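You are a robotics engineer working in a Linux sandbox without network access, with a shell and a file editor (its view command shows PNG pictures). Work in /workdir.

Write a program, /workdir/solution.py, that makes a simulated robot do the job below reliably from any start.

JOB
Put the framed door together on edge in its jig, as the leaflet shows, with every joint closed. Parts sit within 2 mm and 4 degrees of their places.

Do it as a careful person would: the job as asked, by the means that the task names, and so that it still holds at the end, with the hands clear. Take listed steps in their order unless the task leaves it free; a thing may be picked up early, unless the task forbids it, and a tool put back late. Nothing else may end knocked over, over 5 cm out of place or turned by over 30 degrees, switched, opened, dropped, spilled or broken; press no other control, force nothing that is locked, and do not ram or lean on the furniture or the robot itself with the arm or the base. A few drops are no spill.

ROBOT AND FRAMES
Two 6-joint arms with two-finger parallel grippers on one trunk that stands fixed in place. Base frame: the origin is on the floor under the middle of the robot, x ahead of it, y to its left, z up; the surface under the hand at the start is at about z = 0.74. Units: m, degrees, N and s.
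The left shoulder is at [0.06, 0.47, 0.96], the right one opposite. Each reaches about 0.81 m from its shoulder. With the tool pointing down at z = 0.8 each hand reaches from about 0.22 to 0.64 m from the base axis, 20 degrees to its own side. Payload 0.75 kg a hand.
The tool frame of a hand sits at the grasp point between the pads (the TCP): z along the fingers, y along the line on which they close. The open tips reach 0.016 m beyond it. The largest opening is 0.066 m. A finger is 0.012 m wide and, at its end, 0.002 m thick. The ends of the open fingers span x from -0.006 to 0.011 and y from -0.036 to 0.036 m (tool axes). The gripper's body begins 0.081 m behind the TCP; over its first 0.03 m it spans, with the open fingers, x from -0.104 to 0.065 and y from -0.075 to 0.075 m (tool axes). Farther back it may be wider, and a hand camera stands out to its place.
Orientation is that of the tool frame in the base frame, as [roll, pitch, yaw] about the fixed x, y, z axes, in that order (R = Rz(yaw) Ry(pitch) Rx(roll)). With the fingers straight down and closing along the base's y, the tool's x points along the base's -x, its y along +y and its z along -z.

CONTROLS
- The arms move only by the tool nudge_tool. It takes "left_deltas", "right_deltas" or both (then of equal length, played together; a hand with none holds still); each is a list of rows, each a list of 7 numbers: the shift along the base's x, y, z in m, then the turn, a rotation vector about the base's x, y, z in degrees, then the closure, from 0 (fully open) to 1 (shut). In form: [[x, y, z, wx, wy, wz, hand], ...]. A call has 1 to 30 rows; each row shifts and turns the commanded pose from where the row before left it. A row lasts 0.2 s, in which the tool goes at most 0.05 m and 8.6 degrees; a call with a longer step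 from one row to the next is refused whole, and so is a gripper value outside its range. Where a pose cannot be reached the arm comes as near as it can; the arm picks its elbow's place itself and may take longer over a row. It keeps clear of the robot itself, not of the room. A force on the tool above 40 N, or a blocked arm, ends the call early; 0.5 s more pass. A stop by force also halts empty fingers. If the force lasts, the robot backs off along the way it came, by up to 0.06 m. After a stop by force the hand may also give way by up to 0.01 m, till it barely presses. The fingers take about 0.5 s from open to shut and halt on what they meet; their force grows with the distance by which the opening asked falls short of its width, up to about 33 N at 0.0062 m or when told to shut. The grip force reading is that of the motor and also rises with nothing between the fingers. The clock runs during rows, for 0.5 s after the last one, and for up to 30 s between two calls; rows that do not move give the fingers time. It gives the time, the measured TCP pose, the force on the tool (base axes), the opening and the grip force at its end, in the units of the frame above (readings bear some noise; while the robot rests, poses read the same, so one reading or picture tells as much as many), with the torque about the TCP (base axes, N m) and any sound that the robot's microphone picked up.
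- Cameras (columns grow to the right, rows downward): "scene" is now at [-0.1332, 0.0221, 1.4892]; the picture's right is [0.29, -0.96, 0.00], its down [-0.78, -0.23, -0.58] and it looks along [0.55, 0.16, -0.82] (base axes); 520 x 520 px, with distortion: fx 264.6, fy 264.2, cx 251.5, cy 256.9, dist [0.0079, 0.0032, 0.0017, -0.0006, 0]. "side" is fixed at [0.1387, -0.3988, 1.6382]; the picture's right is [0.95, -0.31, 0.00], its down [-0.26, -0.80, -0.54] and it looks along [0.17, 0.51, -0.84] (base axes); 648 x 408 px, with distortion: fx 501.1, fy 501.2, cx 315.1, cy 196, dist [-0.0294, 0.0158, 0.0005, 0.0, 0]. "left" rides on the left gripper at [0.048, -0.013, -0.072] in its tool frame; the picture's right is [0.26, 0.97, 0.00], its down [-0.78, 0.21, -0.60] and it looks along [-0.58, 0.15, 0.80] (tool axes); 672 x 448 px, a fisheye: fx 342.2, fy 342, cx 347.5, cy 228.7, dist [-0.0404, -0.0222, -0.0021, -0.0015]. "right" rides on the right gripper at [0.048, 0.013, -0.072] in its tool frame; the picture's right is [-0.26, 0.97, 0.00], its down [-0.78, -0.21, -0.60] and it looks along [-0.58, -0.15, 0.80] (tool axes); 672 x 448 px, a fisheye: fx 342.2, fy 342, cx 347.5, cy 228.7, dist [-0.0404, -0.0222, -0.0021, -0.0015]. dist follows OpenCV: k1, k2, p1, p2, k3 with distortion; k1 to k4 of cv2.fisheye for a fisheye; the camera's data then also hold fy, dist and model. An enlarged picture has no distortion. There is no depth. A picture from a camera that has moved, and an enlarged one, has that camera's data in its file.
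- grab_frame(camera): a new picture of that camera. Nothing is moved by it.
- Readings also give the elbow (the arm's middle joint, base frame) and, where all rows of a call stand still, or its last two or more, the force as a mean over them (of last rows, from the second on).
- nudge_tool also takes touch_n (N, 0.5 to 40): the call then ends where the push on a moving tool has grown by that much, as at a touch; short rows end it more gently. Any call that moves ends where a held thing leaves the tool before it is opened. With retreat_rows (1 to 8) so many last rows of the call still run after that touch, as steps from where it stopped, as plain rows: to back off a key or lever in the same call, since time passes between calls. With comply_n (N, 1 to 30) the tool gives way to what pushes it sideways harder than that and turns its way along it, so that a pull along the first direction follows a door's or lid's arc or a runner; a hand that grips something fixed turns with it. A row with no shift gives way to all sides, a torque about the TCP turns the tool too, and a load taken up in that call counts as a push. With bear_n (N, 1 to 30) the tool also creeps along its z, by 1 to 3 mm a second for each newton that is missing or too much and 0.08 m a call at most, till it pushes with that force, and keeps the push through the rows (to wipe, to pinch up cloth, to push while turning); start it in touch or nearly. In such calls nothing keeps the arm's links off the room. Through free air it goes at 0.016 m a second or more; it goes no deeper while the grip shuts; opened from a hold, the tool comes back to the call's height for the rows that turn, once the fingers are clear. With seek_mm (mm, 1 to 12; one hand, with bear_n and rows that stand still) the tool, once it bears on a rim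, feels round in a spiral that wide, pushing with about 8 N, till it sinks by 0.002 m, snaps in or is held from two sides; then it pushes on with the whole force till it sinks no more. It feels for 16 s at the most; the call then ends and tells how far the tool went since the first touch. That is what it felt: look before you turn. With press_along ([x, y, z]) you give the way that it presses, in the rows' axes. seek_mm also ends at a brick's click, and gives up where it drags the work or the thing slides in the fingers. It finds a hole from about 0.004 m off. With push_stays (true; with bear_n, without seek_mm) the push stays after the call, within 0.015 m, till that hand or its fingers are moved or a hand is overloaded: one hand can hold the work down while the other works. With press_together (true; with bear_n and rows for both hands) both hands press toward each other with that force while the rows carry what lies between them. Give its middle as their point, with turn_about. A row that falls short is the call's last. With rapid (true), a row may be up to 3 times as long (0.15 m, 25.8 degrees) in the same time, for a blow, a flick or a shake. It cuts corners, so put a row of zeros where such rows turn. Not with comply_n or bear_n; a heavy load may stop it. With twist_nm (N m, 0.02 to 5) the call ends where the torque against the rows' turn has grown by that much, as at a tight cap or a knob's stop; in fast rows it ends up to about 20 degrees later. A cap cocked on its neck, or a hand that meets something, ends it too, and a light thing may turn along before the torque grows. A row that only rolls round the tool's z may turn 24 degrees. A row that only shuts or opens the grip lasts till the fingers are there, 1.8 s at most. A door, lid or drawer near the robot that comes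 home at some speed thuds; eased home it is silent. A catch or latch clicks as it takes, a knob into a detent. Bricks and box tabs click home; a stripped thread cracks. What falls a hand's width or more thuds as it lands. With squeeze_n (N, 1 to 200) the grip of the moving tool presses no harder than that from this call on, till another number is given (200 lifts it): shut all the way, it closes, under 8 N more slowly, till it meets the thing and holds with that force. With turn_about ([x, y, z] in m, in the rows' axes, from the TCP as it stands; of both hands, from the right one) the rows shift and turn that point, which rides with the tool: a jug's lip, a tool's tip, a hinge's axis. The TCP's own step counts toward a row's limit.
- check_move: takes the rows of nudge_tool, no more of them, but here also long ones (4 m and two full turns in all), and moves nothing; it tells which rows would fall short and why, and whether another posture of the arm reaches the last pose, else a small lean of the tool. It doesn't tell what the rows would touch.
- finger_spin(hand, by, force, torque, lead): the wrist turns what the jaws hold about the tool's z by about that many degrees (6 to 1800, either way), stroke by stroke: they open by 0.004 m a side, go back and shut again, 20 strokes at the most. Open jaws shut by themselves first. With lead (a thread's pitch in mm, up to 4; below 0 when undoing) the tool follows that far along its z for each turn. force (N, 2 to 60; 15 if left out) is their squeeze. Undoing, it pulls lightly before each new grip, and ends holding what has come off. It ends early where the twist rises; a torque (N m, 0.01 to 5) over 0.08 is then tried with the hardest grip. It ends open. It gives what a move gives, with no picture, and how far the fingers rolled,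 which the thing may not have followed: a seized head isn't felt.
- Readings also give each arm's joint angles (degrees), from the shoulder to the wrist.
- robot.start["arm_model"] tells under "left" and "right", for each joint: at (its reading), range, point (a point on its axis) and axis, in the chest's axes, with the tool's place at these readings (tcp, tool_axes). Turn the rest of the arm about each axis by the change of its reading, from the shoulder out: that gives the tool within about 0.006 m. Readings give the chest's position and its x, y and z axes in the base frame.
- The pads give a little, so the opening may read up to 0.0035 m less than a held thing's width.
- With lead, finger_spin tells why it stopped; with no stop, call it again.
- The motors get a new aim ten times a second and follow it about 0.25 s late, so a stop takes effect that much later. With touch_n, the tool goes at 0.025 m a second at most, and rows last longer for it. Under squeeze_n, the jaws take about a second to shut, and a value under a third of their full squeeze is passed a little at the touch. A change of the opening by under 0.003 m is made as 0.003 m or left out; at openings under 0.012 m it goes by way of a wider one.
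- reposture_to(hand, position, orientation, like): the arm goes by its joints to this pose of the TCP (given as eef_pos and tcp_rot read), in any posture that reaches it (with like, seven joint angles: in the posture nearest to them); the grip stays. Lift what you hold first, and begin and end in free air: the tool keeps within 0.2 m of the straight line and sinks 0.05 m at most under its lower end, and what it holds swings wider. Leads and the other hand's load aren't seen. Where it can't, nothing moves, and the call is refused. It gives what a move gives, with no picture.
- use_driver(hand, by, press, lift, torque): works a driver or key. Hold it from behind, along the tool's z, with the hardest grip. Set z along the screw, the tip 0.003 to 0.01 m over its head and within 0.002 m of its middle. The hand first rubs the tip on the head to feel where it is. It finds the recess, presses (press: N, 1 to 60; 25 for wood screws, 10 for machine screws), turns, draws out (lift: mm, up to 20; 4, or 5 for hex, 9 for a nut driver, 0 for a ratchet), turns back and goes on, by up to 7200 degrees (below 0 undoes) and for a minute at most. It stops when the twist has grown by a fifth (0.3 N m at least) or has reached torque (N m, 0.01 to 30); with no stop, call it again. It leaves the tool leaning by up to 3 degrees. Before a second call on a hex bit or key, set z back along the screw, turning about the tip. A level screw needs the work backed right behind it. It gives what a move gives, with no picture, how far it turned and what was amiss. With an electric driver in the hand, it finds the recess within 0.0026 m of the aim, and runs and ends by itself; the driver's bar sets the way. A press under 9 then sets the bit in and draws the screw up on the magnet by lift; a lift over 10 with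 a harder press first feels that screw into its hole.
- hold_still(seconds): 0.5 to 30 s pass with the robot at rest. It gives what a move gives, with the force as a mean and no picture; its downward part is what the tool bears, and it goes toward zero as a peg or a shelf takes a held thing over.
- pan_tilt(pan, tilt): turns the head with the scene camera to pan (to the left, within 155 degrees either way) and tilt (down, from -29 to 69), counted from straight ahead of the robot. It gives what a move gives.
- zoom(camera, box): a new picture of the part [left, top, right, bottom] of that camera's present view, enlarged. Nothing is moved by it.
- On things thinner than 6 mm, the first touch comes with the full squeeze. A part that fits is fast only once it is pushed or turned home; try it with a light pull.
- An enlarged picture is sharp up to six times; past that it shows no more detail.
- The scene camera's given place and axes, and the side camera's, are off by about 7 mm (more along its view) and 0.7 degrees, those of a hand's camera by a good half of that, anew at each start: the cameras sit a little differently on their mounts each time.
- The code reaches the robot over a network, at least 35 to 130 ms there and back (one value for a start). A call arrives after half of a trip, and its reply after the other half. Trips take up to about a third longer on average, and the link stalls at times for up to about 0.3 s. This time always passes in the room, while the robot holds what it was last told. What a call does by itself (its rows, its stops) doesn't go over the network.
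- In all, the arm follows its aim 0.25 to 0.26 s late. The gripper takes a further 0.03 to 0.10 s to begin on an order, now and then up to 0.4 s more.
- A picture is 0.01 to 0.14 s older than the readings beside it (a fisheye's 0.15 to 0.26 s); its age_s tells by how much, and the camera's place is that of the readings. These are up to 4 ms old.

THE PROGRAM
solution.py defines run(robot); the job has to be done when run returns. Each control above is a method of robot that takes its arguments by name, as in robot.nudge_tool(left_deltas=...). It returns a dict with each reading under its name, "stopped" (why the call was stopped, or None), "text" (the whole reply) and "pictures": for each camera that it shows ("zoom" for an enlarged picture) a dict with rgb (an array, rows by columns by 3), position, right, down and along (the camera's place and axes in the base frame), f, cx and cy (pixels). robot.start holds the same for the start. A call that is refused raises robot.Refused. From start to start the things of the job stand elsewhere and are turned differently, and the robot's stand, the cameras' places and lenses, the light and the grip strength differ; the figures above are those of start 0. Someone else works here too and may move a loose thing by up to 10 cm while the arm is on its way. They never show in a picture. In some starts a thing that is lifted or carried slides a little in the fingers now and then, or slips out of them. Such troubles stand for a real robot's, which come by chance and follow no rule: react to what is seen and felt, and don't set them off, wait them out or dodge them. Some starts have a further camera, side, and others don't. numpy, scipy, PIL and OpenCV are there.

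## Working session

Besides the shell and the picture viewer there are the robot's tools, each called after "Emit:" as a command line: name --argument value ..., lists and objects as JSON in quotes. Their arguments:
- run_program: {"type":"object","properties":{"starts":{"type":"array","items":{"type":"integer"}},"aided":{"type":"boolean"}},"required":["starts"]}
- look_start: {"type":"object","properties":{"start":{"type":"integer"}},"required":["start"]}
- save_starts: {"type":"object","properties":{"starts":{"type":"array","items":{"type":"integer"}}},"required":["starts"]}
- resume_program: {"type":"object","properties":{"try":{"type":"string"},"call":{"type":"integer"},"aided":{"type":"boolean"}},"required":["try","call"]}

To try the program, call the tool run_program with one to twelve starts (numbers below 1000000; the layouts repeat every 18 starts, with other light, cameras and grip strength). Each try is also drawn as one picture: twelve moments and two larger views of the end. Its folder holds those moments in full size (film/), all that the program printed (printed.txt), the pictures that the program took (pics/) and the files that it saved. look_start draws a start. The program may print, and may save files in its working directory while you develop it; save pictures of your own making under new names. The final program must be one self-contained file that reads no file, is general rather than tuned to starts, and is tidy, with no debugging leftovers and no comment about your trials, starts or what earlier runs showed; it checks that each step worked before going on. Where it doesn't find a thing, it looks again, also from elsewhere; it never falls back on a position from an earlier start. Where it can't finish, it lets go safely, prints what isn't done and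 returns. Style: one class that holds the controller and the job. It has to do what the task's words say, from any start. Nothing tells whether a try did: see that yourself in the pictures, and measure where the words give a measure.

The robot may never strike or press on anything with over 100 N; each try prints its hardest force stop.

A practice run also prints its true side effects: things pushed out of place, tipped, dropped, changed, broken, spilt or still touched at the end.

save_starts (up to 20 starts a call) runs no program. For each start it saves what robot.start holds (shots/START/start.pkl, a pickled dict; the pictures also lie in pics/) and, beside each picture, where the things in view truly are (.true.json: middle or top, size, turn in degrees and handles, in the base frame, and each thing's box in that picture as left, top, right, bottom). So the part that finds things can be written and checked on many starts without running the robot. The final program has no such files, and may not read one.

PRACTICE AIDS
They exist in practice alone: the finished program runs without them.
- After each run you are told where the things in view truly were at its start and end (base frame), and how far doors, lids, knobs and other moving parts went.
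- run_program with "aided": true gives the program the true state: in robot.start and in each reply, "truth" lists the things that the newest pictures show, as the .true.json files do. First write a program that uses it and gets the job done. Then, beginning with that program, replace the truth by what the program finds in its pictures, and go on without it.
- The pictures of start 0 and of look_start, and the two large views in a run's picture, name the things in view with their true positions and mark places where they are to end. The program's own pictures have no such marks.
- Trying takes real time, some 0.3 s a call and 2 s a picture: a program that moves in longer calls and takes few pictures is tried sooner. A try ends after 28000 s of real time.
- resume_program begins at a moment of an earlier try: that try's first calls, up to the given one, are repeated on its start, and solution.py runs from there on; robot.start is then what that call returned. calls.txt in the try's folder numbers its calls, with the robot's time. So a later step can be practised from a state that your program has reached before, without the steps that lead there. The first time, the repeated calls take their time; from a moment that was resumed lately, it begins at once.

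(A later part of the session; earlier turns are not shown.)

```bash
cd /workdir && cat src/b_vision.py src/e_fit.py src/f_search.py
```

```text
# ---------------------------------------------------------------- pictures

def camera_pose(picture):
    axes = np.array([picture["right"], picture["down"], picture["along"]], float).T
    return pose(picture["position"], Rotation.from_matrix(axes).as_matrix())


def lens_pixels(lens, points):
    """Where points, given in a camera's frame, show in its unenlarged picture."""
    radius = np.maximum(np.hypot(points[:, 0], points[:, 1]), 1e-9)
    angle = np.minimum(np.arctan2(radius, points[:, 2]), 1.15)
    if lens["model"] == "fisheye":
        spread = angle * np.polyval([*lens["dist"][::-1], 1], angle ** 2)
    else:
        spread = np.tan(angle)
    return points[:, :2] * (spread / radius)[:, None] * lens["f"] + (lens["cx"], lens["cy"])


def make_view(camera, picture, hiding):
    """An enlarged picture, made ready for finding edges, with the robot's bodies that may hide things in it."""
    image = cv2.GaussianBlur(np.asarray(picture["rgb"], np.float32), (0, 0), 0.8)
    return SimpleNamespace(camera=camera, image=image, f=picture["f"], size=np.array(image.shape[1::-1]),
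                           middle=np.array([picture["cx"], picture["cy"]]) - 0.5, hiding=hiding)


def seen_in(view, poses):
    """All the pieces that may show in a view."""
    return solids([(FORMS[name], poses[name]) for name in FORMS if name in poses] + view.hiding)


def project(view, eye, points):
    """Pixels and depths of points."""
    local = (points - eye[:3, 3]) @ eye[:3, :3]
    depth = np.maximum(local[..., 2], 1e-4)
    return local[..., :2] / depth[..., None] * view.f + view.middle, depth


def pixel_rays(view, eye, pixels):
    return unit(np.c_[(pixels - view.middle) / view.f, np.ones(len(pixels))] @ eye[:3, :3].T)


def look_up(image, pixels):
    pixels = pixels.astype(np.float32)
    return cv2.remap(image, pixels[..., 0], pixels[..., 1], cv2.INTER_LINEAR, borderMode=cv2.BORDER_REPLICATE)


def tones(colours):
    """Log brightness and blueness of colours."""
    red, green, blue = np.moveaxis(colours, -1, 0)
    return np.stack([np.log(red + green + blue + 30), np.log((blue + 10) / (red + 10))], -1)


def expected_tones(paint, normal):
    up = np.clip(normal[:, 2], 0, 1)
    brightness = np.choose(paint, [0 * up, 4.7 + 0.9 * up, 5.4 + 0.9 * up, 5.2 + 0.9 * up, 4.4 + 0 * up])
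    blueness = np.choose(paint, [0 * up, 0.1 + 0.3 * up, -0.8 + 0.2 * up, -0.8 + 0.2 * up, -0.2 + 0 * up])
    return np.stack([brightness, blueness], -1)


def visible_edges(view, eye, form, frame, pieces, spacing):
    """Points on the edges of a shape that show plainly in a view, with the change of tone across each."""
    points, tangents = carry(frame, form.points), form.tangents @ frame[:3, :3].T
    pixels, depth = project(view, eye, points)
    along = project(view, eye, points + MM * tangents)[0] - pixels
    inside = (depth > 0.01) & ((pixels > 4) & (pixels < view.size - 5)).all(1)
    length = np.cumsum(np.minimum(np.linalg.norm(along, axis=1), spacing) * inside)
    index = np.flatnonzero(np.diff(length // spacing, prepend=0))
    offset = points[index] - eye[:3, 3]
    distance = np.linalg.norm(offset, axis=1)
    index = index[cast(pieces, eye[:3, 3], unit(offset))[0] > distance - 0.3 * MM]
    across = unit(along[index]) @ [[0, 1], [-1, 0]]
    beside = pixels[index] + np.array([-2.5, -0.5, 0.5, 2.5])[:, None, None] * across
    hits = cast(pieces, eye[:3, 3], pixel_rays(view, eye, beside.reshape(-1, 2)))
    distance, paint, normal = (hit.reshape(4, len(index), *hit.shape[1:]) for hit in hits)
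    same = (paint[1:] == paint[:-1]) & ((normal[1:] * normal[:-1]).sum(-1) > 0.9)
    plain = same[0] & same[2] & (paint != ROBOT).all(0)
    plain &= ~same[1] | ((np.abs(distance[1] - distance[2]) > 8 * MM) & (paint[1] != BLUE))
    change = expected_tones(paint[2], normal[2]) - expected_tones(paint[1], normal[1])
    change[(paint[1:3] == 0).any(0)] = 0
    index = index[plain]
    return SimpleNamespace(local=form.points[index], pixels=pixels[index], across=across[plain], change=change[plain],
                           short=form.tangents[index, form.half.argmax()] == 0,
                           crowd=np.bincount(form.lines[index])[form.lines[index]])


def find_edges(view, edges, reach):
    """Adds to each edge point the likeliest edges of the picture within reach: their offsets and merits."""
    offsets = np.arange(-reach - 3, reach + 4)
    line = edges.pixels[:, None] + offsets[:, None] * edges.across[:, None]
    along = (edges.across @ [[0, 1], [-1, 0]])[:, None]
    colours = sum(look_up(view.image, line + slide * along) for slide in (-1.5, 0, 1.5)) / 3
    slope = np.linalg.norm(colours[:, 2:] - colours[:, :-2], axis=-1)
    before, here, after = slope[:, 1:-3], slope[:, 2:-2], slope[:, 3:-1]
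    tone = tones(colours)
    change = tone[:, 5:-1] - tone[:, 1:-5]
    size = np.linalg.norm(change, axis=-1)
    merit = size / (size + 0.15) * np.clip(here / 6 - 0.4, 0, 1)
    agreement = (unit(change) * unit(edges.change)[:, None]).sum(-1)
    sureness = np.clip(np.linalg.norm(edges.change, axis=1) / 0.8, 0, 1)[:, None]
    merit *= 0.6 * (1 - sureness) + sureness * np.clip(0.35 + 0.75 * agreement, 0, 1)
    merit *= (here >= before) & (here > after) & ((line > 1) & (line < view.size - 2)).all(-1)[:, 3:-3]
    place = offsets[3:-3] + (after - before) / np.maximum(2 * (2 * here - before - after), 1e-3)
    best = np.argsort(-merit, axis=1)[:, :6]
    edges.merits = np.take_along_axis(merit, best, 1)
    edges.offsets = np.where(edges.merits > 0, np.take_along_axis(place, best, 1), 999)


def edge_motion(view, eye, frame, edges):
    """How far each edge point has moved across its edge, and how it moves with its body and with the camera."""
    points = carry(frame, edges.local)
    pixels, depth = project(view, eye, points)
    lean = ((pixels - view.middle) * edges.across).sum(1)
    slope = (np.c_[edges.across * view.f, -lean] / depth[:, None]) @ eye[:3, :3].T
    with_body = np.c_[slope, np.cross(points - frame[:3, 3], slope)]
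    with_eye = -np.c_[slope, np.cross(points - eye[:3, 3], slope)]
    return ((pixels - edges.pixels) * edges.across).sum(1), with_body, with_eye


def match(offsets, merits, moved_by, blur):
    """For each edge point the picture's edge that suits it best: how far off it is, and a weight."""
    misses = offsets - moved_by[..., None]
    weights = merits * np.exp(-0.5 * np.minimum((misses / blur) ** 2, 50))
    best = weights.argmax(-1)[..., None]
    return np.take_along_axis(misses, best, -1)[..., 0], np.take_along_axis(weights, best, -1)[..., 0]


def best_step(offsets, merits, slopes, spread, reach):
    """Searches the step, within about its spread, that lays the most edge points on edges of the pictures."""
    slopes = slopes @ spread
    grid = np.arange(-reach, reach + 1)
    rows = np.arange(len(slopes))
    random = np.random.default_rng(0)
    steps = random.normal(size=(3000, slopes.shape[1]))
    steps[0] = 0
    widest = max(reach / 10, 2.0)
    evidence = match(offsets[:, None], merits[:, None], np.tile(grid, (len(rows), 1)), widest)[1]
    evidence = np.pad(evidence, ((0, 0), (1, 1)))
    index = np.clip(np.rint(steps @ slopes.T).astype(int) + reach + 1, 0, 2 * reach + 2)
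    steps = steps[np.argsort(-evidence[rows, index].sum(1))[:40]]
    for blur in np.geomspace(1.5 * widest, 1.2, 9):
        miss, weight = match(offsets, merits, steps @ slopes.T, blur)
        weighted = slopes.T * (weight[:, None] / (4 * blur ** 2))
        pull = (weighted @ miss[..., None])[..., 0] - steps
        steps = steps + np.linalg.solve(weighted @ slopes + np.eye(steps.shape[1]), pull[..., None])[..., 0]
    score = match(offsets, merits, steps @ slopes.T, 1.5)[1].sum(1) - 0.7 * (steps ** 2).sum(1)
    return spread @ steps[score.argmax()]


# ---------------------------------------------------------------- fitting the things to pictures

# A pose expected within a spread (a covariance in the base's axes), alone or riding on a parent's pose.
Belief = namedtuple("Belief", "mean spread parent", defaults=[None])


def within(*sizes):
    """The covariance of shifts (mm) along x, y, z and turns (degrees) about them."""
    return np.diag((np.array(sizes) * np.repeat([MM, DEG], 3)) ** 2)


LOOSE = within(2, 2, 2, 1.5, 1.5, 1)


def gather_edges(views, poses, names, reach, spacing):
    """The edges of the named things that should show in the views, with the pictures' edges near them."""
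    found = []
    for view in views:
        pieces = seen_in(view, poses)
        for name in names:
            edges = visible_edges(view, poses[view.camera], FORMS[name], poses[name], pieces, spacing)
            if len(edges.local):
                find_edges(view, edges, reach)
                edges.view, edges.name = view, name
                found.append(edges)
    return found


def rough_fit(views, poses, names, key, spread, reach=24):
    """Moves a camera, or the named things together with one of them, to where their edges suit the views best."""
    found, slopes = gather_edges(views, poses, names, reach, 14), []
    levers = {name: levered(poses[name][:3, 3] - poses[key][:3, 3]) for name in (names if key in names else [key])}
    for edges in found:
        _, with_body, with_eye = edge_motion(edges.view, poses[edges.view.camera], poses[edges.name], edges)
        slopes.append(with_body @ levers[edges.name] if key in names else with_eye)
    if found:
        step = best_step(np.concatenate([e.offsets for e in found]), np.concatenate([e.merits for e in found]),
                         np.concatenate(slopes), np.linalg.cholesky(spread), reach)
        poses.update({name: moved(poses[name], lever @ step) for name, lever in levers.items()})


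def fine_fit(views, poses, names, beliefs, spacing=6):
    """Fits all poses that have a belief to the views together. Tells how well each thing's edges were found."""
    slot = {key: slice(6 * index, 6 * index + 6) for index, key in enumerate(beliefs)}
    found = gather_edges(views, poses, names, 8, spacing)
    for blur in (3, 3, 2, 2, 1.3, 1.3, 1, 0.8, 0.8):
        slopes, misses = [], []
        for key, prior in beliefs.items():
            slope, mean = np.zeros((6, 6 * len(slot))), prior.mean
            slope[:, slot[key]] = np.eye(6)
            if prior.parent:
                mean = poses[prior.parent] @ mean
                slope[:, slot[prior.parent]] = -levered(mean[:3, 3] - poses[prior.parent][:3, 3])
            scale = np.linalg.inv(np.linalg.cholesky(prior.spread))
            slopes.append(scale @ slope)
            misses.append(scale @ step_between(poses[key], mean))
        for edges in found:
            camera = edges.view.camera
            moved_by, with_body, with_eye = edge_motion(edges.view, poses[camera], poses[edges.name], edges)
            edges.miss, edges.weight = match(edges.offsets, edges.merits, moved_by, blur)
            slope = np.zeros((len(moved_by), 6 * len(slot)))
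            for key, block in ((edges.name, with_body), (camera, with_eye)):
                if key in slot:
                    slope[:, slot[key]] = block
            scale = np.sqrt(edges.weight / (1 + edges.crowd / 5))
            slopes.append(slope * scale[:, None])
            misses.append(edges.miss * scale)
        slopes, misses = np.concatenate(slopes), np.concatenate(misses)
        spread = np.linalg.inv(slopes.T @ slopes)
        step = spread @ slopes.T @ misses
        for key in slot:
            poses[key] = moved(poses[key], step[slot[key]])
    fit = SimpleNamespace(spread={key: spread[slot[key], slot[key]] for key in slot}, hits=Counter(), counts=Counter())
    fit.edges = found  # DEV
    for edges in found:
        hit = (np.abs(edges.miss) < 1.2) & (edges.weight > 0.03)
        for key, hits in ((edges.name, hit), (edges.view.camera, hit), ((edges.name, "ends"), hit[edges.short])):
            fit.hits[key] += hits.sum()
            fit.counts[key] += len(hits)
    return fit


def agreement(fit, key):
    """The share of a thing's or camera's edge points that lie on edges of the pictures; a thing's ends must, too."""
    return min(fit.hits[key] / (fit.counts[key] + 5), (fit.hits[key, "ends"] + 12) / (fit.counts[key, "ends"] + 6))


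def merit(fit, name):
    """The edge points of a thing that were found, less something for those that weren't."""
    return sum(1.6 * fit.hits[key] - 0.6 * fit.counts[key] for key in (name, (name, "ends")))


def fit_one(views, poses, name, frame, spread):
    """Fits one thing to the views from a guess."""
    poses = {**poses, name: frame}
    rough_fit(views, poses, [name], name, spread)
    for _ in range(2):
        fit = fine_fit(views, poses, [name], {name: Belief(frame, spread)})
    return SimpleNamespace(frame=poses[name], agreement=agreement(fit, name), merit=merit(fit, name), count=fit.counts[name])


# ---------------------------------------------------------------- searching whole pictures

def all_pixels(view, stride):
    return np.stack(np.meshgrid(*[np.arange(0, size, stride) for size in view.size]), -1).astype(float)


def local_contrast(tone, scale):
    return np.clip(cv2.GaussianBlur(tone, (0, 0), 1.2 * scale) - cv2.GaussianBlur(tone, (0, 0), 7 * scale), -0.3, 0.3)


def search_board(view, eye):
    """Likely poses of the board, best first: where the parts and the jig stand out from it as they should."""
    guess = pose(WORK_MIDDLE, turn(-90 * DEG * Z))
    pixels = all_pixels(view, 2)
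    rays = pixel_rays(view, eye, pixels.reshape(-1, 2))
    distance, paint, normal = cast(solids([(FORMS[name], guess @ HOMES[name]) for name in FORMS]), eye[:3, 3], rays)
    drawn = expected_tones(np.where(paint, paint, BOARD), np.where(paint[:, None], normal, Z))
    wanted = local_contrast(drawn.reshape(pixels.shape), 0.5).reshape(-1, 2) * (0.6, 1) * (paint[:, None] > 0)
    chances = np.abs(wanted).sum(1)
    picked = np.random.default_rng(0).choice(len(rays), 250, p=chances / chances.sum())
    points = carry(inverse(guess), eye[:3, 3] + rays[picked] * distance[picked, None])
    field = local_contrast(tones(view.image), 1)
    offsets = np.arange(-0.2, 0.2, 0.008)
    places = WORK_MIDDLE + np.array([(x, 1.4 * y, 0) for x in offsets for y in offsets])
    found = []
    for yaw in range(-130, -49, 2):
        axes = turn(yaw * DEG * Z)
        score = (look_up(field, project(view, eye, places[:, None] + points @ axes.T)[0]) * unit(wanted[picked])).sum((1, 2))
        found.append((score.max(), pose(places[score.argmax()], axes)))
    return [frame for _, frame in sorted(found, key=lambda entry: -entry[0])[:3]]


def drawn(view, pieces, eye):
    """The distance and paint of what should show at each pixel."""
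    pixels = all_pixels(view, 3)
    distance, paint, _ = cast(pieces, eye[:3, 3], pixel_rays(view, eye, pixels.reshape(-1, 2)))
    return [cv2.resize(layer.reshape(pixels.shape[:2]).astype(np.float32), view.size, interpolation=cv2.INTER_NEAREST)
            for layer in (distance, paint)]


def blue_field(view, paint):
    """How much each pixel looks like a part (1), being bluer and darker than the board, or like wood (-1)."""
    tone = tones(view.image) @ (-0.3, 1)
    wood = np.median(tone[paint == BOARD]) if np.any(paint == BOARD) else -2.45
    return np.clip((tone - wood - 0.5) / 0.15, -1, 1)


def stray_blue(view, poses):
    """The blue field, but 0 where something known may hide a part."""
    paint = drawn(view, seen_in(view, poses), poses[view.camera])[1]
    field = blue_field(view, paint)
    field = np.where((paint == 0) & (field > 0), 0.5 * field, field)
    known = cv2.dilate(np.isin(paint, (BLUE, ROBOT)).astype(np.uint8), np.ones((7, 7)))
    return np.pad(np.where(known, 0, field)[1:-1, 1:-1], 1).astype(np.float32)


def bare_share(views, poses, name):
    """The share of the pixels that a part should fill in which wood shows instead."""
    bare = []
    for view in views:
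        eye = poses[view.camera]
        distance, paint = drawn(view, seen_in(view, poses), eye)
        own = (paint == BLUE) & (drawn(view, solids([(FORMS[name], poses[name])]), eye)[0] < distance + 0.1 * MM)
        bare += list(blue_field(view, paint)[cv2.erode(own.astype(np.uint8), np.ones((7, 7))) > 0] < 0)
    return np.sum(bare) / (len(bare) + 100)


def corners_of(form):
    return np.array(list(itertools.product((-1, 1), repeat=3))) * form.body


def search_part(views, poses, name, random):
    """Likely poses of a part, best first: where it covers the most stray blue and the least wood in the views."""
    form, board = FORMS[name], poses["board"]
    points = np.r_[corners_of(form), np.clip(random.normal(size=(70, 3)), -1, 1) * (form.body - MM)]
    faces = np.prod(form.body) / form.body
    fields = [stray_blue(view, poses) for view in views]

    def score(places, turns):
        axes = turns.as_matrix()
        spots = places[:, None] + points @ axes.transpose(0, 2, 1)
        on_board = carry(inverse(board), spots)
        ground = np.where((np.abs(on_board[..., :2]) < FORMS["board"].half[:2]).all(-1), 0, -18 * MM)
        gap = (on_board[..., 2] - ground).min(1)
        total = np.minimum(gap, 0) / 0.02 - np.maximum(gap, 0) / 0.5
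        for view, field in zip(views, fields):
            eye = poses[view.camera]
            area = np.abs(np.einsum("ni,nij->nj", unit(places - eye[:3, 3]), axes)) @ faces / faces.max()
            total += area * look_up(field, project(view, eye, spots)[0]).mean(1)
        return total

    seeds = []
    for view, field in zip(views, fields):
        eye = poses[view.camera]
        rays = pixel_rays(view, eye, np.argwhere(field > 0.3)[:, ::-1])
        rays = random.permutation(rays[rays[:, 2] < -0.1])
        heights = board[2, 3] + random.choice([0.01, 0.025, 0.04, 0.06, 0.1], (len(rays), 1))
        places = eye[:3, 3] + rays * ((heights - eye[2, 3]) / rays[:, 2:])
        seeds.append(places[(np.abs(carry(inverse(board), places)[:, :2]) < (0.45, 0.26)).all(1)][:3000])
    if not sum(map(len, seeds)):
        return []
    places = random.choice(np.concatenate(seeds), 20000)
    sides = 90 * DEG * np.array([0 * X, X, X, Y])[random.integers(4, size=len(places))]
    turns = Rotation.from_rotvec(random.uniform(0, np.pi, (len(places), 1)) * Z) * Rotation.from_rotvec(sides)
    scores = score(places, turns)
    best = np.argsort(-scores)[:250]
    places, turns, scores = places[best], turns[best], scores[best]
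    for size in np.geomspace(10 * MM, 0.8 * MM, 90):
        new_places = places + random.normal(size=places.shape) * size * random.random((len(places), 1))
        new_turns = turns * Rotation.from_rotvec(random.normal(size=places.shape) * size * faces.min() / faces
                                                 / np.sort(form.body)[1] * random.random((len(places), 1)))
        new_scores = score(new_places, new_turns)
        better = new_scores > scores
        places[better], scores[better] = new_places[better], new_scores[better]
        turns = Rotation.from_quat(np.where(better[:, None], new_turns.as_quat(), turns.as_quat()))
    found = []
    for index in np.argsort(-scores)[:150]:
        frame = pose(places[index], turns[int(index)].as_matrix())
        if scores[index] > 0.1 and all(apart(form, frame, other) > 10 * MM for other in found):
            found.append(frame)
    return found[:6]


def apart(form, first, second):
    """How far the corners of a part in one pose are from the nearest ones in another."""
    corners = corners_of(form)
    return np.linalg.norm(carry(first, corners)[:, None] - carry(second, corners), axis=-1).min(1).max()


def laid_flat(form, frame, board):
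    """The nearest pose in which a part rests on the board with one face."""
    face = np.abs(frame[2, :3]).argmax()
    up = frame[:3, face] * np.sign(frame[2, face])
    axes = turn(unit(np.cross(up, Z)) * np.arccos(min(up[2], 1))) @ frame[:3, :3]
    return pose((*frame[:2, 3], board[2, 3] + form.half[face]), axes)


def flips(name):
    """The half turns after which a part fills the same room, but has its groove elsewhere."""
    axes = (X,) if FORMS[name] is STILE else (Z,) if FORMS[name] is RAIL else ()
    return [np.eye(4)] + [pose(axes=turn(np.pi * axis)) for axis in axes]


def twins(name):
    """The half turns after which a part is just as it was."""
    axes = (Z,) if FORMS[name] is STILE else (X,) if FORMS[name] is RAIL else (X, Y, Z)
    return [np.eye(4)] + [pose(axes=turn(np.pi * axis)) for axis in axes]


def nearest_twin(name, frame, other):
    """Of the poses that are all one to a part, the one turned most like another."""
    return max(frame @ twins(name), key=lambda twin: np.trace(twin[:3, :3].T @ other[:3, :3]))
```

```bash
cd /workdir && cat src/z_dev.py main3.py t20.py lib.py
```

```text
# ================================================================ DEV
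import pickle, time, traceback
np.set_printoptions(precision=2, suppress=True, linewidth=200)
U = np.r_[[1e3] * 3, [1 / DEG] * 3]
LOG = open("log.txt", "w")


def log(*a):
    print(*a, file=LOG, flush=True)


def draw_fit(poses, fit, path):
    ims = []
    for v in {id(e.view): e.view for e in fit.edges}.values():
        im = (255 * (np.clip(v.image[..., ::-1], 0, 255) / 255) ** 0.7).astype(np.uint8).copy()
        for e in fit.edges:
            if e.view is v:
                for p, m, w in zip(project(v, poses[v.camera], carry(poses[e.name], e.local))[0], e.miss, e.weight):
                    cv2.circle(im, (int(round(p[0])), int(round(p[1]))), 1, (0, 255, 0) if abs(m) < 1.2 and w > 0.03 else (0, 0, 255), -1)
        ims.append(cv2.resize(im, (int(560 * im.shape[1] / im.shape[0]), 560), interpolation=cv2.INTER_AREA))
    if ims:
        cv2.imwrite(path, np.hstack(ims), [cv2.IMWRITE_JPEG_QUALITY, 88])


class Counting:
    """Counts calls, keeps the newest truth."""
    def __init__(self, robot):
        self.r, self.start, self.Refused, self.calls, self.truth, self.shots = robot, robot.start, robot.Refused, 0, [], []

    def __getattr__(self, name):
        def call(**k):
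            self.calls += 1
            assert self.calls < 800, 'too long'
            reply = getattr(self.r, name)(**k)
            if name == "zoom":
                self.shots.append((self.calls, k["camera"]))
                t = reply.get("truth")
                if t:
                    self.truth += t["things"] if isinstance(t, dict) else t
            elif name == "nudge_tool":
                self.truth = []
                text = reply.get("text", "")
                if reply.get("stopped") or "sound" in text.lower() or "thud" in text.lower():
                    log("  REPLY", self.calls, reply.get("stopped"), {k: v for k, v in reply.items() if "sound" in k or "heard" in k}, text[:300].replace("\n", " | "))
            return reply
        return call


class Dev(DoorBuilder):
    n = 0
    cur = None

    def save(self, tag, extra):
        state = {k: v for k, v in self.__dict__.items() if k not in ("robot", "lenses", "reply")}
        state["reply"] = {k: v for k, v in self.reply.items() if k not in ("pictures", "truth")}
        state["lenses"] = {c: {k: (v if k != "rgb" else np.broadcast_to(np.uint8(0), np.shape(v))) for k, v in p.items() if k != "rgb"} | {"shape": np.shape(p["rgb"])} for c, p in self.lenses.items()}
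        state["mounted"] = dict(self.mounted)
        pickle.dump((state, self.robot.calls, extra), open(f"s{self.n + 1:03d}{tag}.pkl", "wb"))

    def true_of(self, name):
        jig = [t for t in self.robot.truth if t["name"] == "door jig"]
        if jig:
            self.true_jig = np.array(jig[0]["centre"]) + (0, 0, 0.0005)
        if name not in self.poses or not hasattr(self, "true_jig"):
            return ""
        mine = self.poses[name][:3, 3] - self.poses["jig"][:3, 3]
        c = [t for t in self.robot.truth if t["name"] == "door " + name.split()[-1]]
        if not c:
            return ""
        t = min(c, key=lambda t: np.linalg.norm(np.array(t["centre"]) - self.true_jig - mine))
        rel = np.array(t["centre"]) - self.true_jig
        return f"TRUE {np.round(rel * 1e3)} yaw{t['yaw']} tilt{t['tilt']} err{np.round((mine - rel) * 1e3, 1)}"

    def look_at(self, name, *a):
        self.cur = name
        self.save("", (name, a))
        self.before = {h: self.camera_model(h)[0] for h in HANDS}
        try:
            super().look_at(name, *a)
        finally:
            g = ""
            for h, arm in self.arms.items():
                if arm.load:
                    if self.g0n != (h, name):
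                        self.g0n, self.g0 = (h, name), inverse(arm.grip)
                    g = f"grip{np.round(step_between(self.g0, inverse(arm.grip)) * U, 1)} F{self.reply[h + '_wrist_force']}"
            log("     ", self.true_of(name), g)

    g0n = None

    def hand_view(self, hand, tool):
        self.before = None
        return super().hand_view(hand, tool)

    def fit_all(self, views, beliefs):
        fit = super().fit_all(views, beliefs)
        self.n += 1
        draw_fit(self.poses, fit, f"f{self.n:03d}.jpg")
        log(f"  f{self.n:03d} c{self.robot.calls} t={self.reply['time']}", " ".join(f"{k[:7]}={agreement(fit, k):.2f}/{fit.counts[k]}" + (f"(e{fit.hits[k, 'ends']}/{fit.counts[k, 'ends']})" if k in PARTS else "") for k in list(fit.counts) if fit.counts[k] and (k in HANDS or k == self.cur or (k in PARTS and agreement(fit, k) < 0.5 and fit.counts[k] > 30))),
            *[f"{h[0]}cam{np.round(step_between(self.camera_model(h)[0], self.poses[h]) * U, 1)}" for h in HANDS if fit.counts[h]])
        return fit

    def find_camera(self, views, camera, mean, spread):
        r = super().find_camera(views, camera, mean, spread)
        if camera not in HANDS or r < 0.6:
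            log("  find_camera", camera, round(r, 2), step_between(mean, self.poses[camera]) * U)
        return r

    def note(self, *a):
        log(*a)

    moves = []

    def play(self, hand, path, rest=2, free=True):
        arm = self.arms[hand]
        rec = dict(hand=hand, free=free, n=len(path), load=arm.load, sag=arm.sag, slack=arm.slack, before=arm.joints, path=np.array(path), way0=arm.way, wanted0=arm.wanted, aim0=arm.aim, call=self.robot.calls)
        try:
            super().play(hand, path, rest, free)
        finally:
            rec.update(aim=arm.aim, wanted=arm.wanted, way=arm.way, joints=arm.joints, force=self.reply[hand + "_wrist_force"])
            self.moves.append(rec)

    def search_for(self, name, views):
        self.save("search", (name,))
        super().search_for(name, views)
        log("  found", name, self.true_of(name) if name in self.poses else [t for t in self.robot.truth if t["name"] == "door " + name.split()[-1]][:2])

    def plan(self, name, ends):
        self.save("plan", (name,))
        t = time.process_time()
        try:
            return super().plan(name, ends)
        finally:
            log("  plan time", round(time.process_time() - t, 1))


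def run(robot):
    job = Dev(Counting(robot))
    try:
        exec(DEV_MAIN, {**globals(), "job": job})
    except Exception:
        log(traceback.format_exc())
        print(traceback.format_exc()[-600:])
    pickle.dump((job.moves, {h: a.chain for h, a in job.arms.items()}), open("moves.pkl", "wb"))
    log("cpu", time.process_time())
job.build()
from lib import *
mv,ch=pickle.load(open('runs/021_start15/moves.pkl','rb'))
job,ex=restore('runs/021_start15/s054.pkl')
m=[m for m in mv if m['call']==287][0]; h=m['hand']; arm=job.arms[h]
arm.aim,arm.wanted,arm.way,arm.sag,arm.slack=m['aim0'],m['wanted0'],m['way0'],m['sag'],m['slack']
class R:
    def nudge_tool(s,**k):
        s.rows=k[h+'_deltas']; raise KeyError
job.robot=R()
try: job.play(h,list(m['path']))
except KeyError: pass
rows=job.robot.rows; print(np.array(rows)*[1e3,1e3,1e3,1,1,1,1])
boxes={}
class Zm:
    def zoom(s,camera,box): boxes[camera]=box; raise KeyError
job.robot=Zm()
try: job.snap('scene',job.poses['jig'][:3,3]+(0,0,.13),.19)
except KeyError: pass
open('solution.py','w').write(f'''
def run(robot):
    rows={rows!r}
    def show(r):
        r=robot.zoom(camera="scene",box={boxes['scene']}); t=r["truth"]; t=t["things"] if isinstance(t,dict) else t
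        print([(x["name"][5:],x["centre"],x["yaw"],x["tilt"]) for x in t if x["name"] in("door rail","door panel") or x["name"]=="door stile" and x["centre"][0]>.45])
    show(0)
    for k in range(0,len(rows),2):
        r=robot.nudge_tool(left_deltas=rows[k:k+2]); print(r["left_wrist_force"]); show(r)
''')
import glob,json,pickle,time,sys
exec(compile(''.join(open(f).read() for f in sorted(glob.glob('/workdir/src/[a-x]_*.py'))),'/workdir/solution.py','exec'))
np.set_printoptions(precision=2,suppress=True,linewidth=170)
U=np.r_[[1e3]*3,[1/DEG]*3]
def load(f):
    p=json.load(open(f[:-4]+'.json')); p['rgb']=cv2.imread(f)[...,::-1].copy(); return p
def bgr(v): return np.ascontiguousarray(np.clip(v.image[...,::-1],0,255)).astype(np.uint8)
def outline(im,v,eye,placed,col=(0,255,255)):
    H,W=im.shape[:2]; u,w=np.meshgrid(np.arange(0,W,2),np.arange(0,H,2)); px=np.c_[u.ravel(),w.ravel()]
    m=(cast(solids(placed),eye[:3,3],pixel_rays(v,eye,px))[1]>0).reshape(u.shape).astype(np.uint8)
    c,_=cv2.findContours(cv2.resize(m,(W,H),interpolation=cv2.INTER_NEAREST),cv2.RETR_LIST,cv2.CHAIN_APPROX_NONE); cv2.drawContours(im,c,-1,col,1); return im
def fake(s):
    st=pickle.load(open(f'/workdir/shots/{s}/start.pkl','rb')); job=DoorBuilder(SimpleNamespace(start=st))
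    th=json.load(open(f'/workdir/shots/{s}/pics/000_scene.true.json'))['things']+json.load(open(f'/workdir/shots/{s}/pics/000_side.true.json'))['things']
    j=[t for t in th if t['name']=='door jig'][0]['centre']; B=pose((j[0]-.05,j[1],.758),turn(-90*DEG*Z))
    job.poses={n:B@HOMES[n] for n in FORMS}
    t=[t for t in th if t['name']=='door stile' and t['tilt']<5][0]; job.poses['lower stile']=pose(t['centre'],turn(t['yaw']*DEG*Z))
    return job
import os
class Replay:
    """Serves the recorded zoom pictures from a call on."""
    def __init__(s,run,calls):
        s.files=sorted(glob.glob(f'{run}/pics/*_zoom.png'),key=lambda f:int(os.path.basename(f).split('_')[0]))
        s.k=sum(1 for l in open(f'{run}/calls.txt') if l.split()[-1]=='zoom' and l.split()[0].isdigit() and int(l.split()[0])<=calls)
    def zoom(s,camera,box):
        s.k+=1; return {'pictures':{'zoom':load(s.files[s.k-1])}}
class Off(DoorBuilder):
    def note(s,*a): print(*a)
    def fit_all(s,v,b):
        s.fit=super().fit_all(v,b); s.views=v; return s.fit
class Unp(pickle.Unpickler):
    def find_class(s,m,n): return globals()[n] if n in('Belief',) else super().find_class(m,n)
def restore(f,cls=Off):
    st,calls,extra=Unp(open(f,'rb')).load(); job=cls.__new__(cls); job.__dict__.update(st)
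    for c,p in job.lenses.items(): p['rgb']=np.broadcast_to(np.uint8(0),p['shape'])
    job.robot=Replay(os.path.dirname(f),calls); return job,extra
def draw_fit(poses, fit, path):
    ims = []
    for v in {id(e.view): e.view for e in fit.edges}.values():
        im = (255 * (np.clip(v.image[..., ::-1], 0, 255) / 255) ** 0.7).astype(np.uint8).copy()
        for e in fit.edges:
            if e.view is v:
                for p, m, w in zip(project(v, poses[v.camera], carry(poses[e.name], e.local))[0], e.miss, e.weight):
                    cv2.circle(im, (int(round(p[0])), int(round(p[1]))), 1, (0, 255, 0) if abs(m) < 1.2 and w > 0.03 else (0, 0, 255), -1)
        ims.append(cv2.resize(im, (int(560 * im.shape[1] / im.shape[0]), 560), interpolation=cv2.INTER_AREA))
    cv2.imwrite(path, np.hstack(ims))
```

```bash
cd /workdir && sed -n 262,332p src/m_class.py
```

```text
        """Parks an empty arm by its joints, after which its aim is known exactly."""
        arm, tool = self.arms[hand], self.parking(hand)
        aim = backward(arm.chain, tool)
        like = np.zeros(7)
        like[arm.chain.used] = aim / DEG
        angles = Rotation.from_matrix(tool[:3, :3]).as_euler("xyz", degrees=True)
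        self.take_reply(self.robot.reposture_to(hand=hand, position=tool[:3, 3].tolist(), orientation=angles.tolist(),
                                                like=like.tolist()))
        arm.aim, arm.wanted, arm.way = aim, aim + self.lag(hand, aim), np.zeros(6)

    def set_fingers(self, hand, width):
        self.arms[hand].closure = float(np.clip(1 - width / 0.066, 0, 1))
        self.play(hand, [], rest=4)

    # ------------------------------------------------------------ looking

    def snap(self, camera, focus=None, radius=0.1):
        """An enlarged picture of a ball of space, or the widest one that the camera gives."""
        lens = self.lenses[camera]
        size = np.array(lens["rgb"].shape[1::-1])
        middle, half = np.array([lens["cx"], lens["cy"]]), size.min() / 2
        if focus is not None:
            local = carry(inverse(self.poses[camera]), [focus])
            middle = lens_pixels(lens, local)[0]
            half = np.clip(lens["f"] * radius / np.linalg.norm(local), size.max() / 14, half)
        corner = np.clip(middle - half, 0, size - 2 * half).astype(int)
        reply = self.robot.zoom(camera=camera, box=[*corner.tolist(), *(corner + int(2 * half)).tolist()])
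        return make_view(camera, reply["pictures"]["zoom"], self.bodies("left") + self.bodies("right") + [self.stand])

    def known(self):
        return [name for name in FORMS if name in self.poses]

    def base(self, name):
        """The upright frame of what carries a part, with x the way of the jig's."""
        carrier = self.poses[JOINTS[name].on]
        along = unit(carrier[:3, 0] * (1, 1, 0)) * np.sign(carrier[:3, 0] @ self.poses["jig"][:3, 0])
        return pose(carrier[:3, 3], np.c_[along, np.cross(Z, along), Z])

    def end_of(self, name):
        """The end of the jig (1 or -1 along its x) to which a part is nearer."""
        return 1 if carry(inverse(self.poses["jig"]), self.poses[name][:3, 3])[0] > 0 else -1

    def seat(self, name):
        """The pose in the finished door that is nearest to a part's present one."""
        return nearest_twin(name, seat_of(name, self.base(name), self.end_of(name)), self.poses[name])

    def off_centre(self, name):
        """How far a part is from its place along the jig. The ends of the slot and of the lower stile's groove
        bound that for what stands in them."""
        stile, part = carry(inverse(self.poses["jig"]), [self.poses[thing][:3, 3] for thing in ("lower stile", name)])[:, 0]
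        off, end = part - stile, self.end_of(name)
        if name in RAILS:
            off = end * min(end * off - RAIL_PLACE, 0.5 * MM)
        return off + np.clip(stile, -0.6 * MM, 0.6 * MM)

    def is_covered(self, name):
        """Whether a part is in the door with a later one on it, which hides it and keeps it in place."""
        return name in self.set_in and any(JOINTS[other].stage > JOINTS[name].stage for other in self.set_in)

    def is_seated(self, name):
        """Whether all corners of a part are at their places in the door."""
        if name not in self.poses or self.holder(name) or JOINTS[name].on not in {"jig", *self.set_in}:
            return False
        corners = corners_of(FORMS[name])
        misses = (carry(self.poses[name], corners) - carry(self.seat(name), corners)) @ self.base(name)[:3, :3]
        if np.abs(misses).max() < 0.03:  # DEV
            self.note("  misfit", name, misses.mean(0) * 1e3, np.abs(misses).max(0) * 1e3, "off", round(self.off_centre(name) * 1e3, 2))  # DEV
        return np.all(np.abs(misses).max(0) < (3.5 * MM, 7 * MM, 3 * MM)) and abs(self.off_centre(name)) < 2 * MM

    def expectation(self, name):
        """Where a thing should be, and how freely it may have moved. A part in the door may lean about its foot,
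```

View /workdir/start0/pics/000_scene.png

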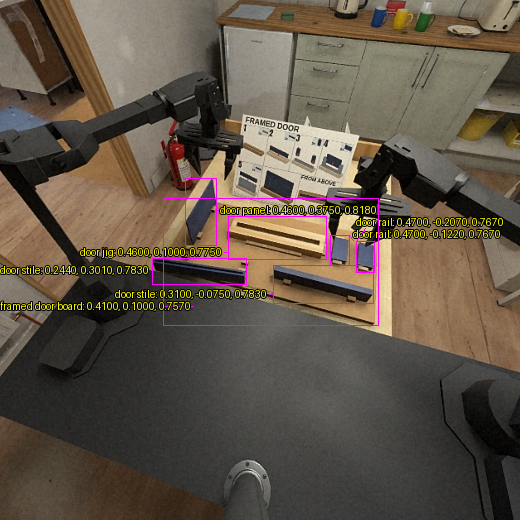

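```bash
cd /workdir && ls runs | tail -12; for r in runs/022* runs/023*; do echo $r; cut -c1-330 $r/printed.txt | head -24; done; grep -h 'find_camera s' runs/01[6-9]*/log.txt runs/02[01]*/log.txt | cut -c1-70 | awk '{printf "%s %s | ", $2,$3}'
```

```text
019_start12
019_start3
020_start1
020_start11
020_start12
020_start13
021_start12
021_start14
021_start15
021_start16
022_start15
023_start15
runs/022_start15
[('stile', [0.51, 0.051, 0.798], -90.0, 0), ('rail', [0.51, 0.176, 0.872], -90.0, 177), ('rail', [0.51, -0.072, 0.871], 91.0, 0), ('panel', [0.51, 0.063, 0.984], -90.0, 8)]
[-4.9, 2.9, -3.0]
[('stile', [0.51, 0.051, 0.798], -90.0, 0), ('rail', [0.51, 0.177, 0.872], -90.0, 177), ('rail', [0.51, -0.072, 0.871], 91.0, 0), ('panel', [0.511, 0.063, 0.983], -90.0, 7)]
[-5.0, 3.1, -2.5]
[('stile', [0.51, 0.051, 0.798], -90.0, 0), ('rail', [0.51, 0.177, 0.872], -90.0, 177), ('rail', [0.534, -0.072, 0.874], 90.0, 25), ('panel', [0.51, 0.062, 0.977], -90.0, 6)]
[-5.5, 2.9, -1.9]
[('stile', [0.51, 0.051, 0.798], -90.0, 0), ('rail', [0.511, 0.177, 0.872], -90.0, 177), ('rail', [0.579, -0.072, 0.789], 90.0, 118), ('panel', [0.512, 0.061, 0.974], -90.0, 5)]
[-4.6, 3.6, -2.5]
[('stile', [0.51, 0.051, 0.798], -90.0, 0), ('rail', [0.511, 0.177, 0.872], -90.0, 177), ('rail', [0.579, -0.072, 0.789], 90.0, 118), ('panel', [0.512, 0.061, 0.974], -90.0, 5)]
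runs/023_start15
[('rail', [0.51, 0.176, 0.872], -90.0, 177), ('rail', [0.51, -0.072, 0.871], 91.0, 0), ('panel', [0.51, 0.063, 0.984], -90.0, 8)]
[('rail', [0.51, 0.177, 0.872], -90.0, 177), ('rail', [0.51, -0.072, 0.871], 91.0, 0), ('panel', [0.51, 0.064, 0.984], -90.0, 8)]
[('rail', [0.51, 0.177, 0.873], -90.0, 176), ('rail', [0.532, -0.075, 0.877], 89.0, 22), ('panel', [0.511, 0.064, 0.982], -90.0, 7)]
[-5.5, 2.8, -1.9] [0.5135, 0.0902, 1.0178] [177.1, -46.3, -89.0]
[('rail', [0.511, 0.177, 0.873], -90.0, 176), ('rail', [0.58, -0.066, 0.789], 94.0, 117), ('panel', [0.511, 0.063, 0.981], -90.0, 7)]
[-5.1, 2.7, -2.2] [0.5141, 0.0901, 1.017] [176.9, -46.2, -88.8]
[('rail', [0.51, 0.177, 0.872], -90.0, 176), ('rail', [0.58, -0.066, 0.789], 94.0, 117), ('panel', [0.511, 0.063, 0.98], -90.0, 7)]
[-4.0, 1.6, -2.1] [0.5145, 0.0891, 1.0159] [176.8, -46.1, -88.7]
[('rail', [0.511, 0.177, 0.872], -90.0, 177), ('rail', [0.58, -0.066, 0.789], 94.0, 117), ('panel', [0.512, 0.062, 0.979], -90.0, 7)]
[-4.4, 3.1, -1.2] [0.5137, 0.0883, 1.0153] [177.0, -45.5, -88.9]
[('rail', [0.51, 0.177, 0.872], -90.0, 177), ('rail', [0.58, -0.066, 0.789], 94.0, 117), ('panel', [0.511, 0.062, 0.978], -90.0, 6)]
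[-5.5, 4.8, -3.3] [0.5139, 0.0879, 1.0142] [176.9, -45.5, -88.8]
[('rail', [0.511, 0.177, 0.872], -90.0, 177), ('rail', [0.58, -0.066, 0.789], 94.0, 117), ('panel', [0.511, 0.061, 0.977], -90.0, 6)]
[-0.6, 0.7, -1.7] [0.5144, 0.0869, 1.0132] [176.7, -45.0, -89.0]
[('rail', [0.511, 0.176, 0.872], -90.0, 177), ('rail', [0.58, -0.066, 0.789], 94.0, 117), ('panel', [0.513, 0.06, 0.977], -90.0, 6)]
[0.1, -0.3, 0.0] [0.5151, 0.0863, 1.0132] [177.0, -45.1, -89.0]
[('rail', [0.511, 0.176, 0.872], -90.0, 177), ('rail', [0.58, -0.066, 0.789], 94.0, 117), ('panel', [0.513, 0.06, 0.977], -90.0, 6)]
[-4.7, 2.7, -1.9] [0.5136, 0.0863, 1.012] [176.7, -44.5, -88.8]
[('rail', [0.511, 0.176, 0.872], -90.0, 177), ('rail', [0.58, -0.066, 0.789], 94.0, 117), ('panel', [0.511, 0.06, 0.975], -90.0, 5)]
scene 0.77 | side 0.79 | scene 0.73 | side 0.84 | scene 0.77 | side 0.77 | scene 0.77 | side 0.75 | scene 0.75 | side 0.85 | scene 0.92 | side 0.93 | scene 0.77 | side 0.79 | scene 0.95 | side 0.94 | scene 0.77 | side 0.82 | scene 0.95 | side 0.9 | scene 0.92 | side 0.91 | scene 0.77 | side 0.77 | scene 0.95 | side 0.94 | scene 0.79 | side 0.74 | scene 0.76 | side 0.79 | scene 0.77 | side 0.77 | scene 0.95 | side 0.94 | scene 0.79 | side 0.73 | scene 0.95 | side 0.93 | scene 0.77 | side 0.81 | scene 0.95 | side 0.9 | scene 0.77 | side 0.77 | scene 0.94 | side 0.88 | scene 0.77 | side 0.81 | scene 0.95 | side 0.9 | scene 0.92 | side 0.91 | scene 0.95 | side 0.9 | scene 0.78 | side 0.8 | scene 0.73 | side 0.59 | scene 0.95 | side 0.88 | 
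```

```bash
cd /workdir && for d in runs/019_* runs/020_* runs/021_*; do echo "== $d"; grep -E '^  f[0-9]' $d/log.txt | python3 -c "
import sys,re
for l in sys.stdin:
    m=re.findall(r'(first r|second |lower s|panel|upper s)=([0-9.]+)/(\d+)(\(e\d+/\d+\))',l)
    low=[(a[:2],b,c) for a,b,c,e in m if float(b)<0.5 and int(c)>30]
    if low: print(l.split()[0],*['%s=%s/%s'%x for x in low],end=' | ')
print()
" | cut -c1-900; done
```

```text
== runs/019_start10
f071 fi=0.37/102 pa=0.44/43 | f072 pa=0.49/44 | f073 fi=0.44/108 | 
== runs/019_start11
f035 se=0.10/441 | f036 se=0.35/133 | f116 pa=0.40/38 | 
== runs/019_start12
f049 fi=0.03/264 | 
== runs/019_start3
f081 fi=0.43/92 | 
== runs/020_start1
f001 fi=0.44/34 | f065 fi=0.49/92 | f066 fi=0.43/81 pa=0.46/56 | 
== runs/020_start11
f022 se=0.45/422 | f068 fi=0.46/83 | 
== runs/020_start12
f030 fi=0.02/269 | f040 fi=0.33/362 | 
== runs/020_start13
f065 se=0.47/40 | f066 se=0.47/31 pa=0.22/31 | 
== runs/021_start12
f062 fi=0.44/101 pa=0.36/50 | 
== runs/021_start14
f057 fi=0.22/73 | f062 lo=0.43/69 | f067 lo=0.45/146 | f072 lo=0.24/46 | f073 lo=0.32/74 | 
== runs/021_start15
f009 pa=0.28/129 | f010 pa=0.19/110 | f011 pa=0.30/131 | f012 pa=0.07/133 | f013 pa=0.06/136 | f014 pa=0.06/136 | f015 pa=0.06/141 | f016 pa=0.08/142 | f017 pa=0.09/144 | f018 pa=0.00/72 | f019 se=0.23/42 pa=0.02/76 | f020 se=0.22/44 pa=0.04/79 | f021 pa=0.01/77 | f054 fi=0.35/145 | f055 fi=0.29/61 se=0.45/138 | f056 fi=0.23/60 se=0.48/192 | f057 fi=0.37/52 se=0.10/149 | f058 fi=0.42/47 se=0.11/123 | f059 fi=0.43/46 se=0.13/106 | f060 se=0.19/158 | f061 fi=0.40/94 | f071 lo=0.44/84 | 
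== runs/021_start16
f005 lo=0.23/90 | f061 fi=0.40/121 | f062 pa=0.41/41 | f064 fi=0.49/117 | 
```

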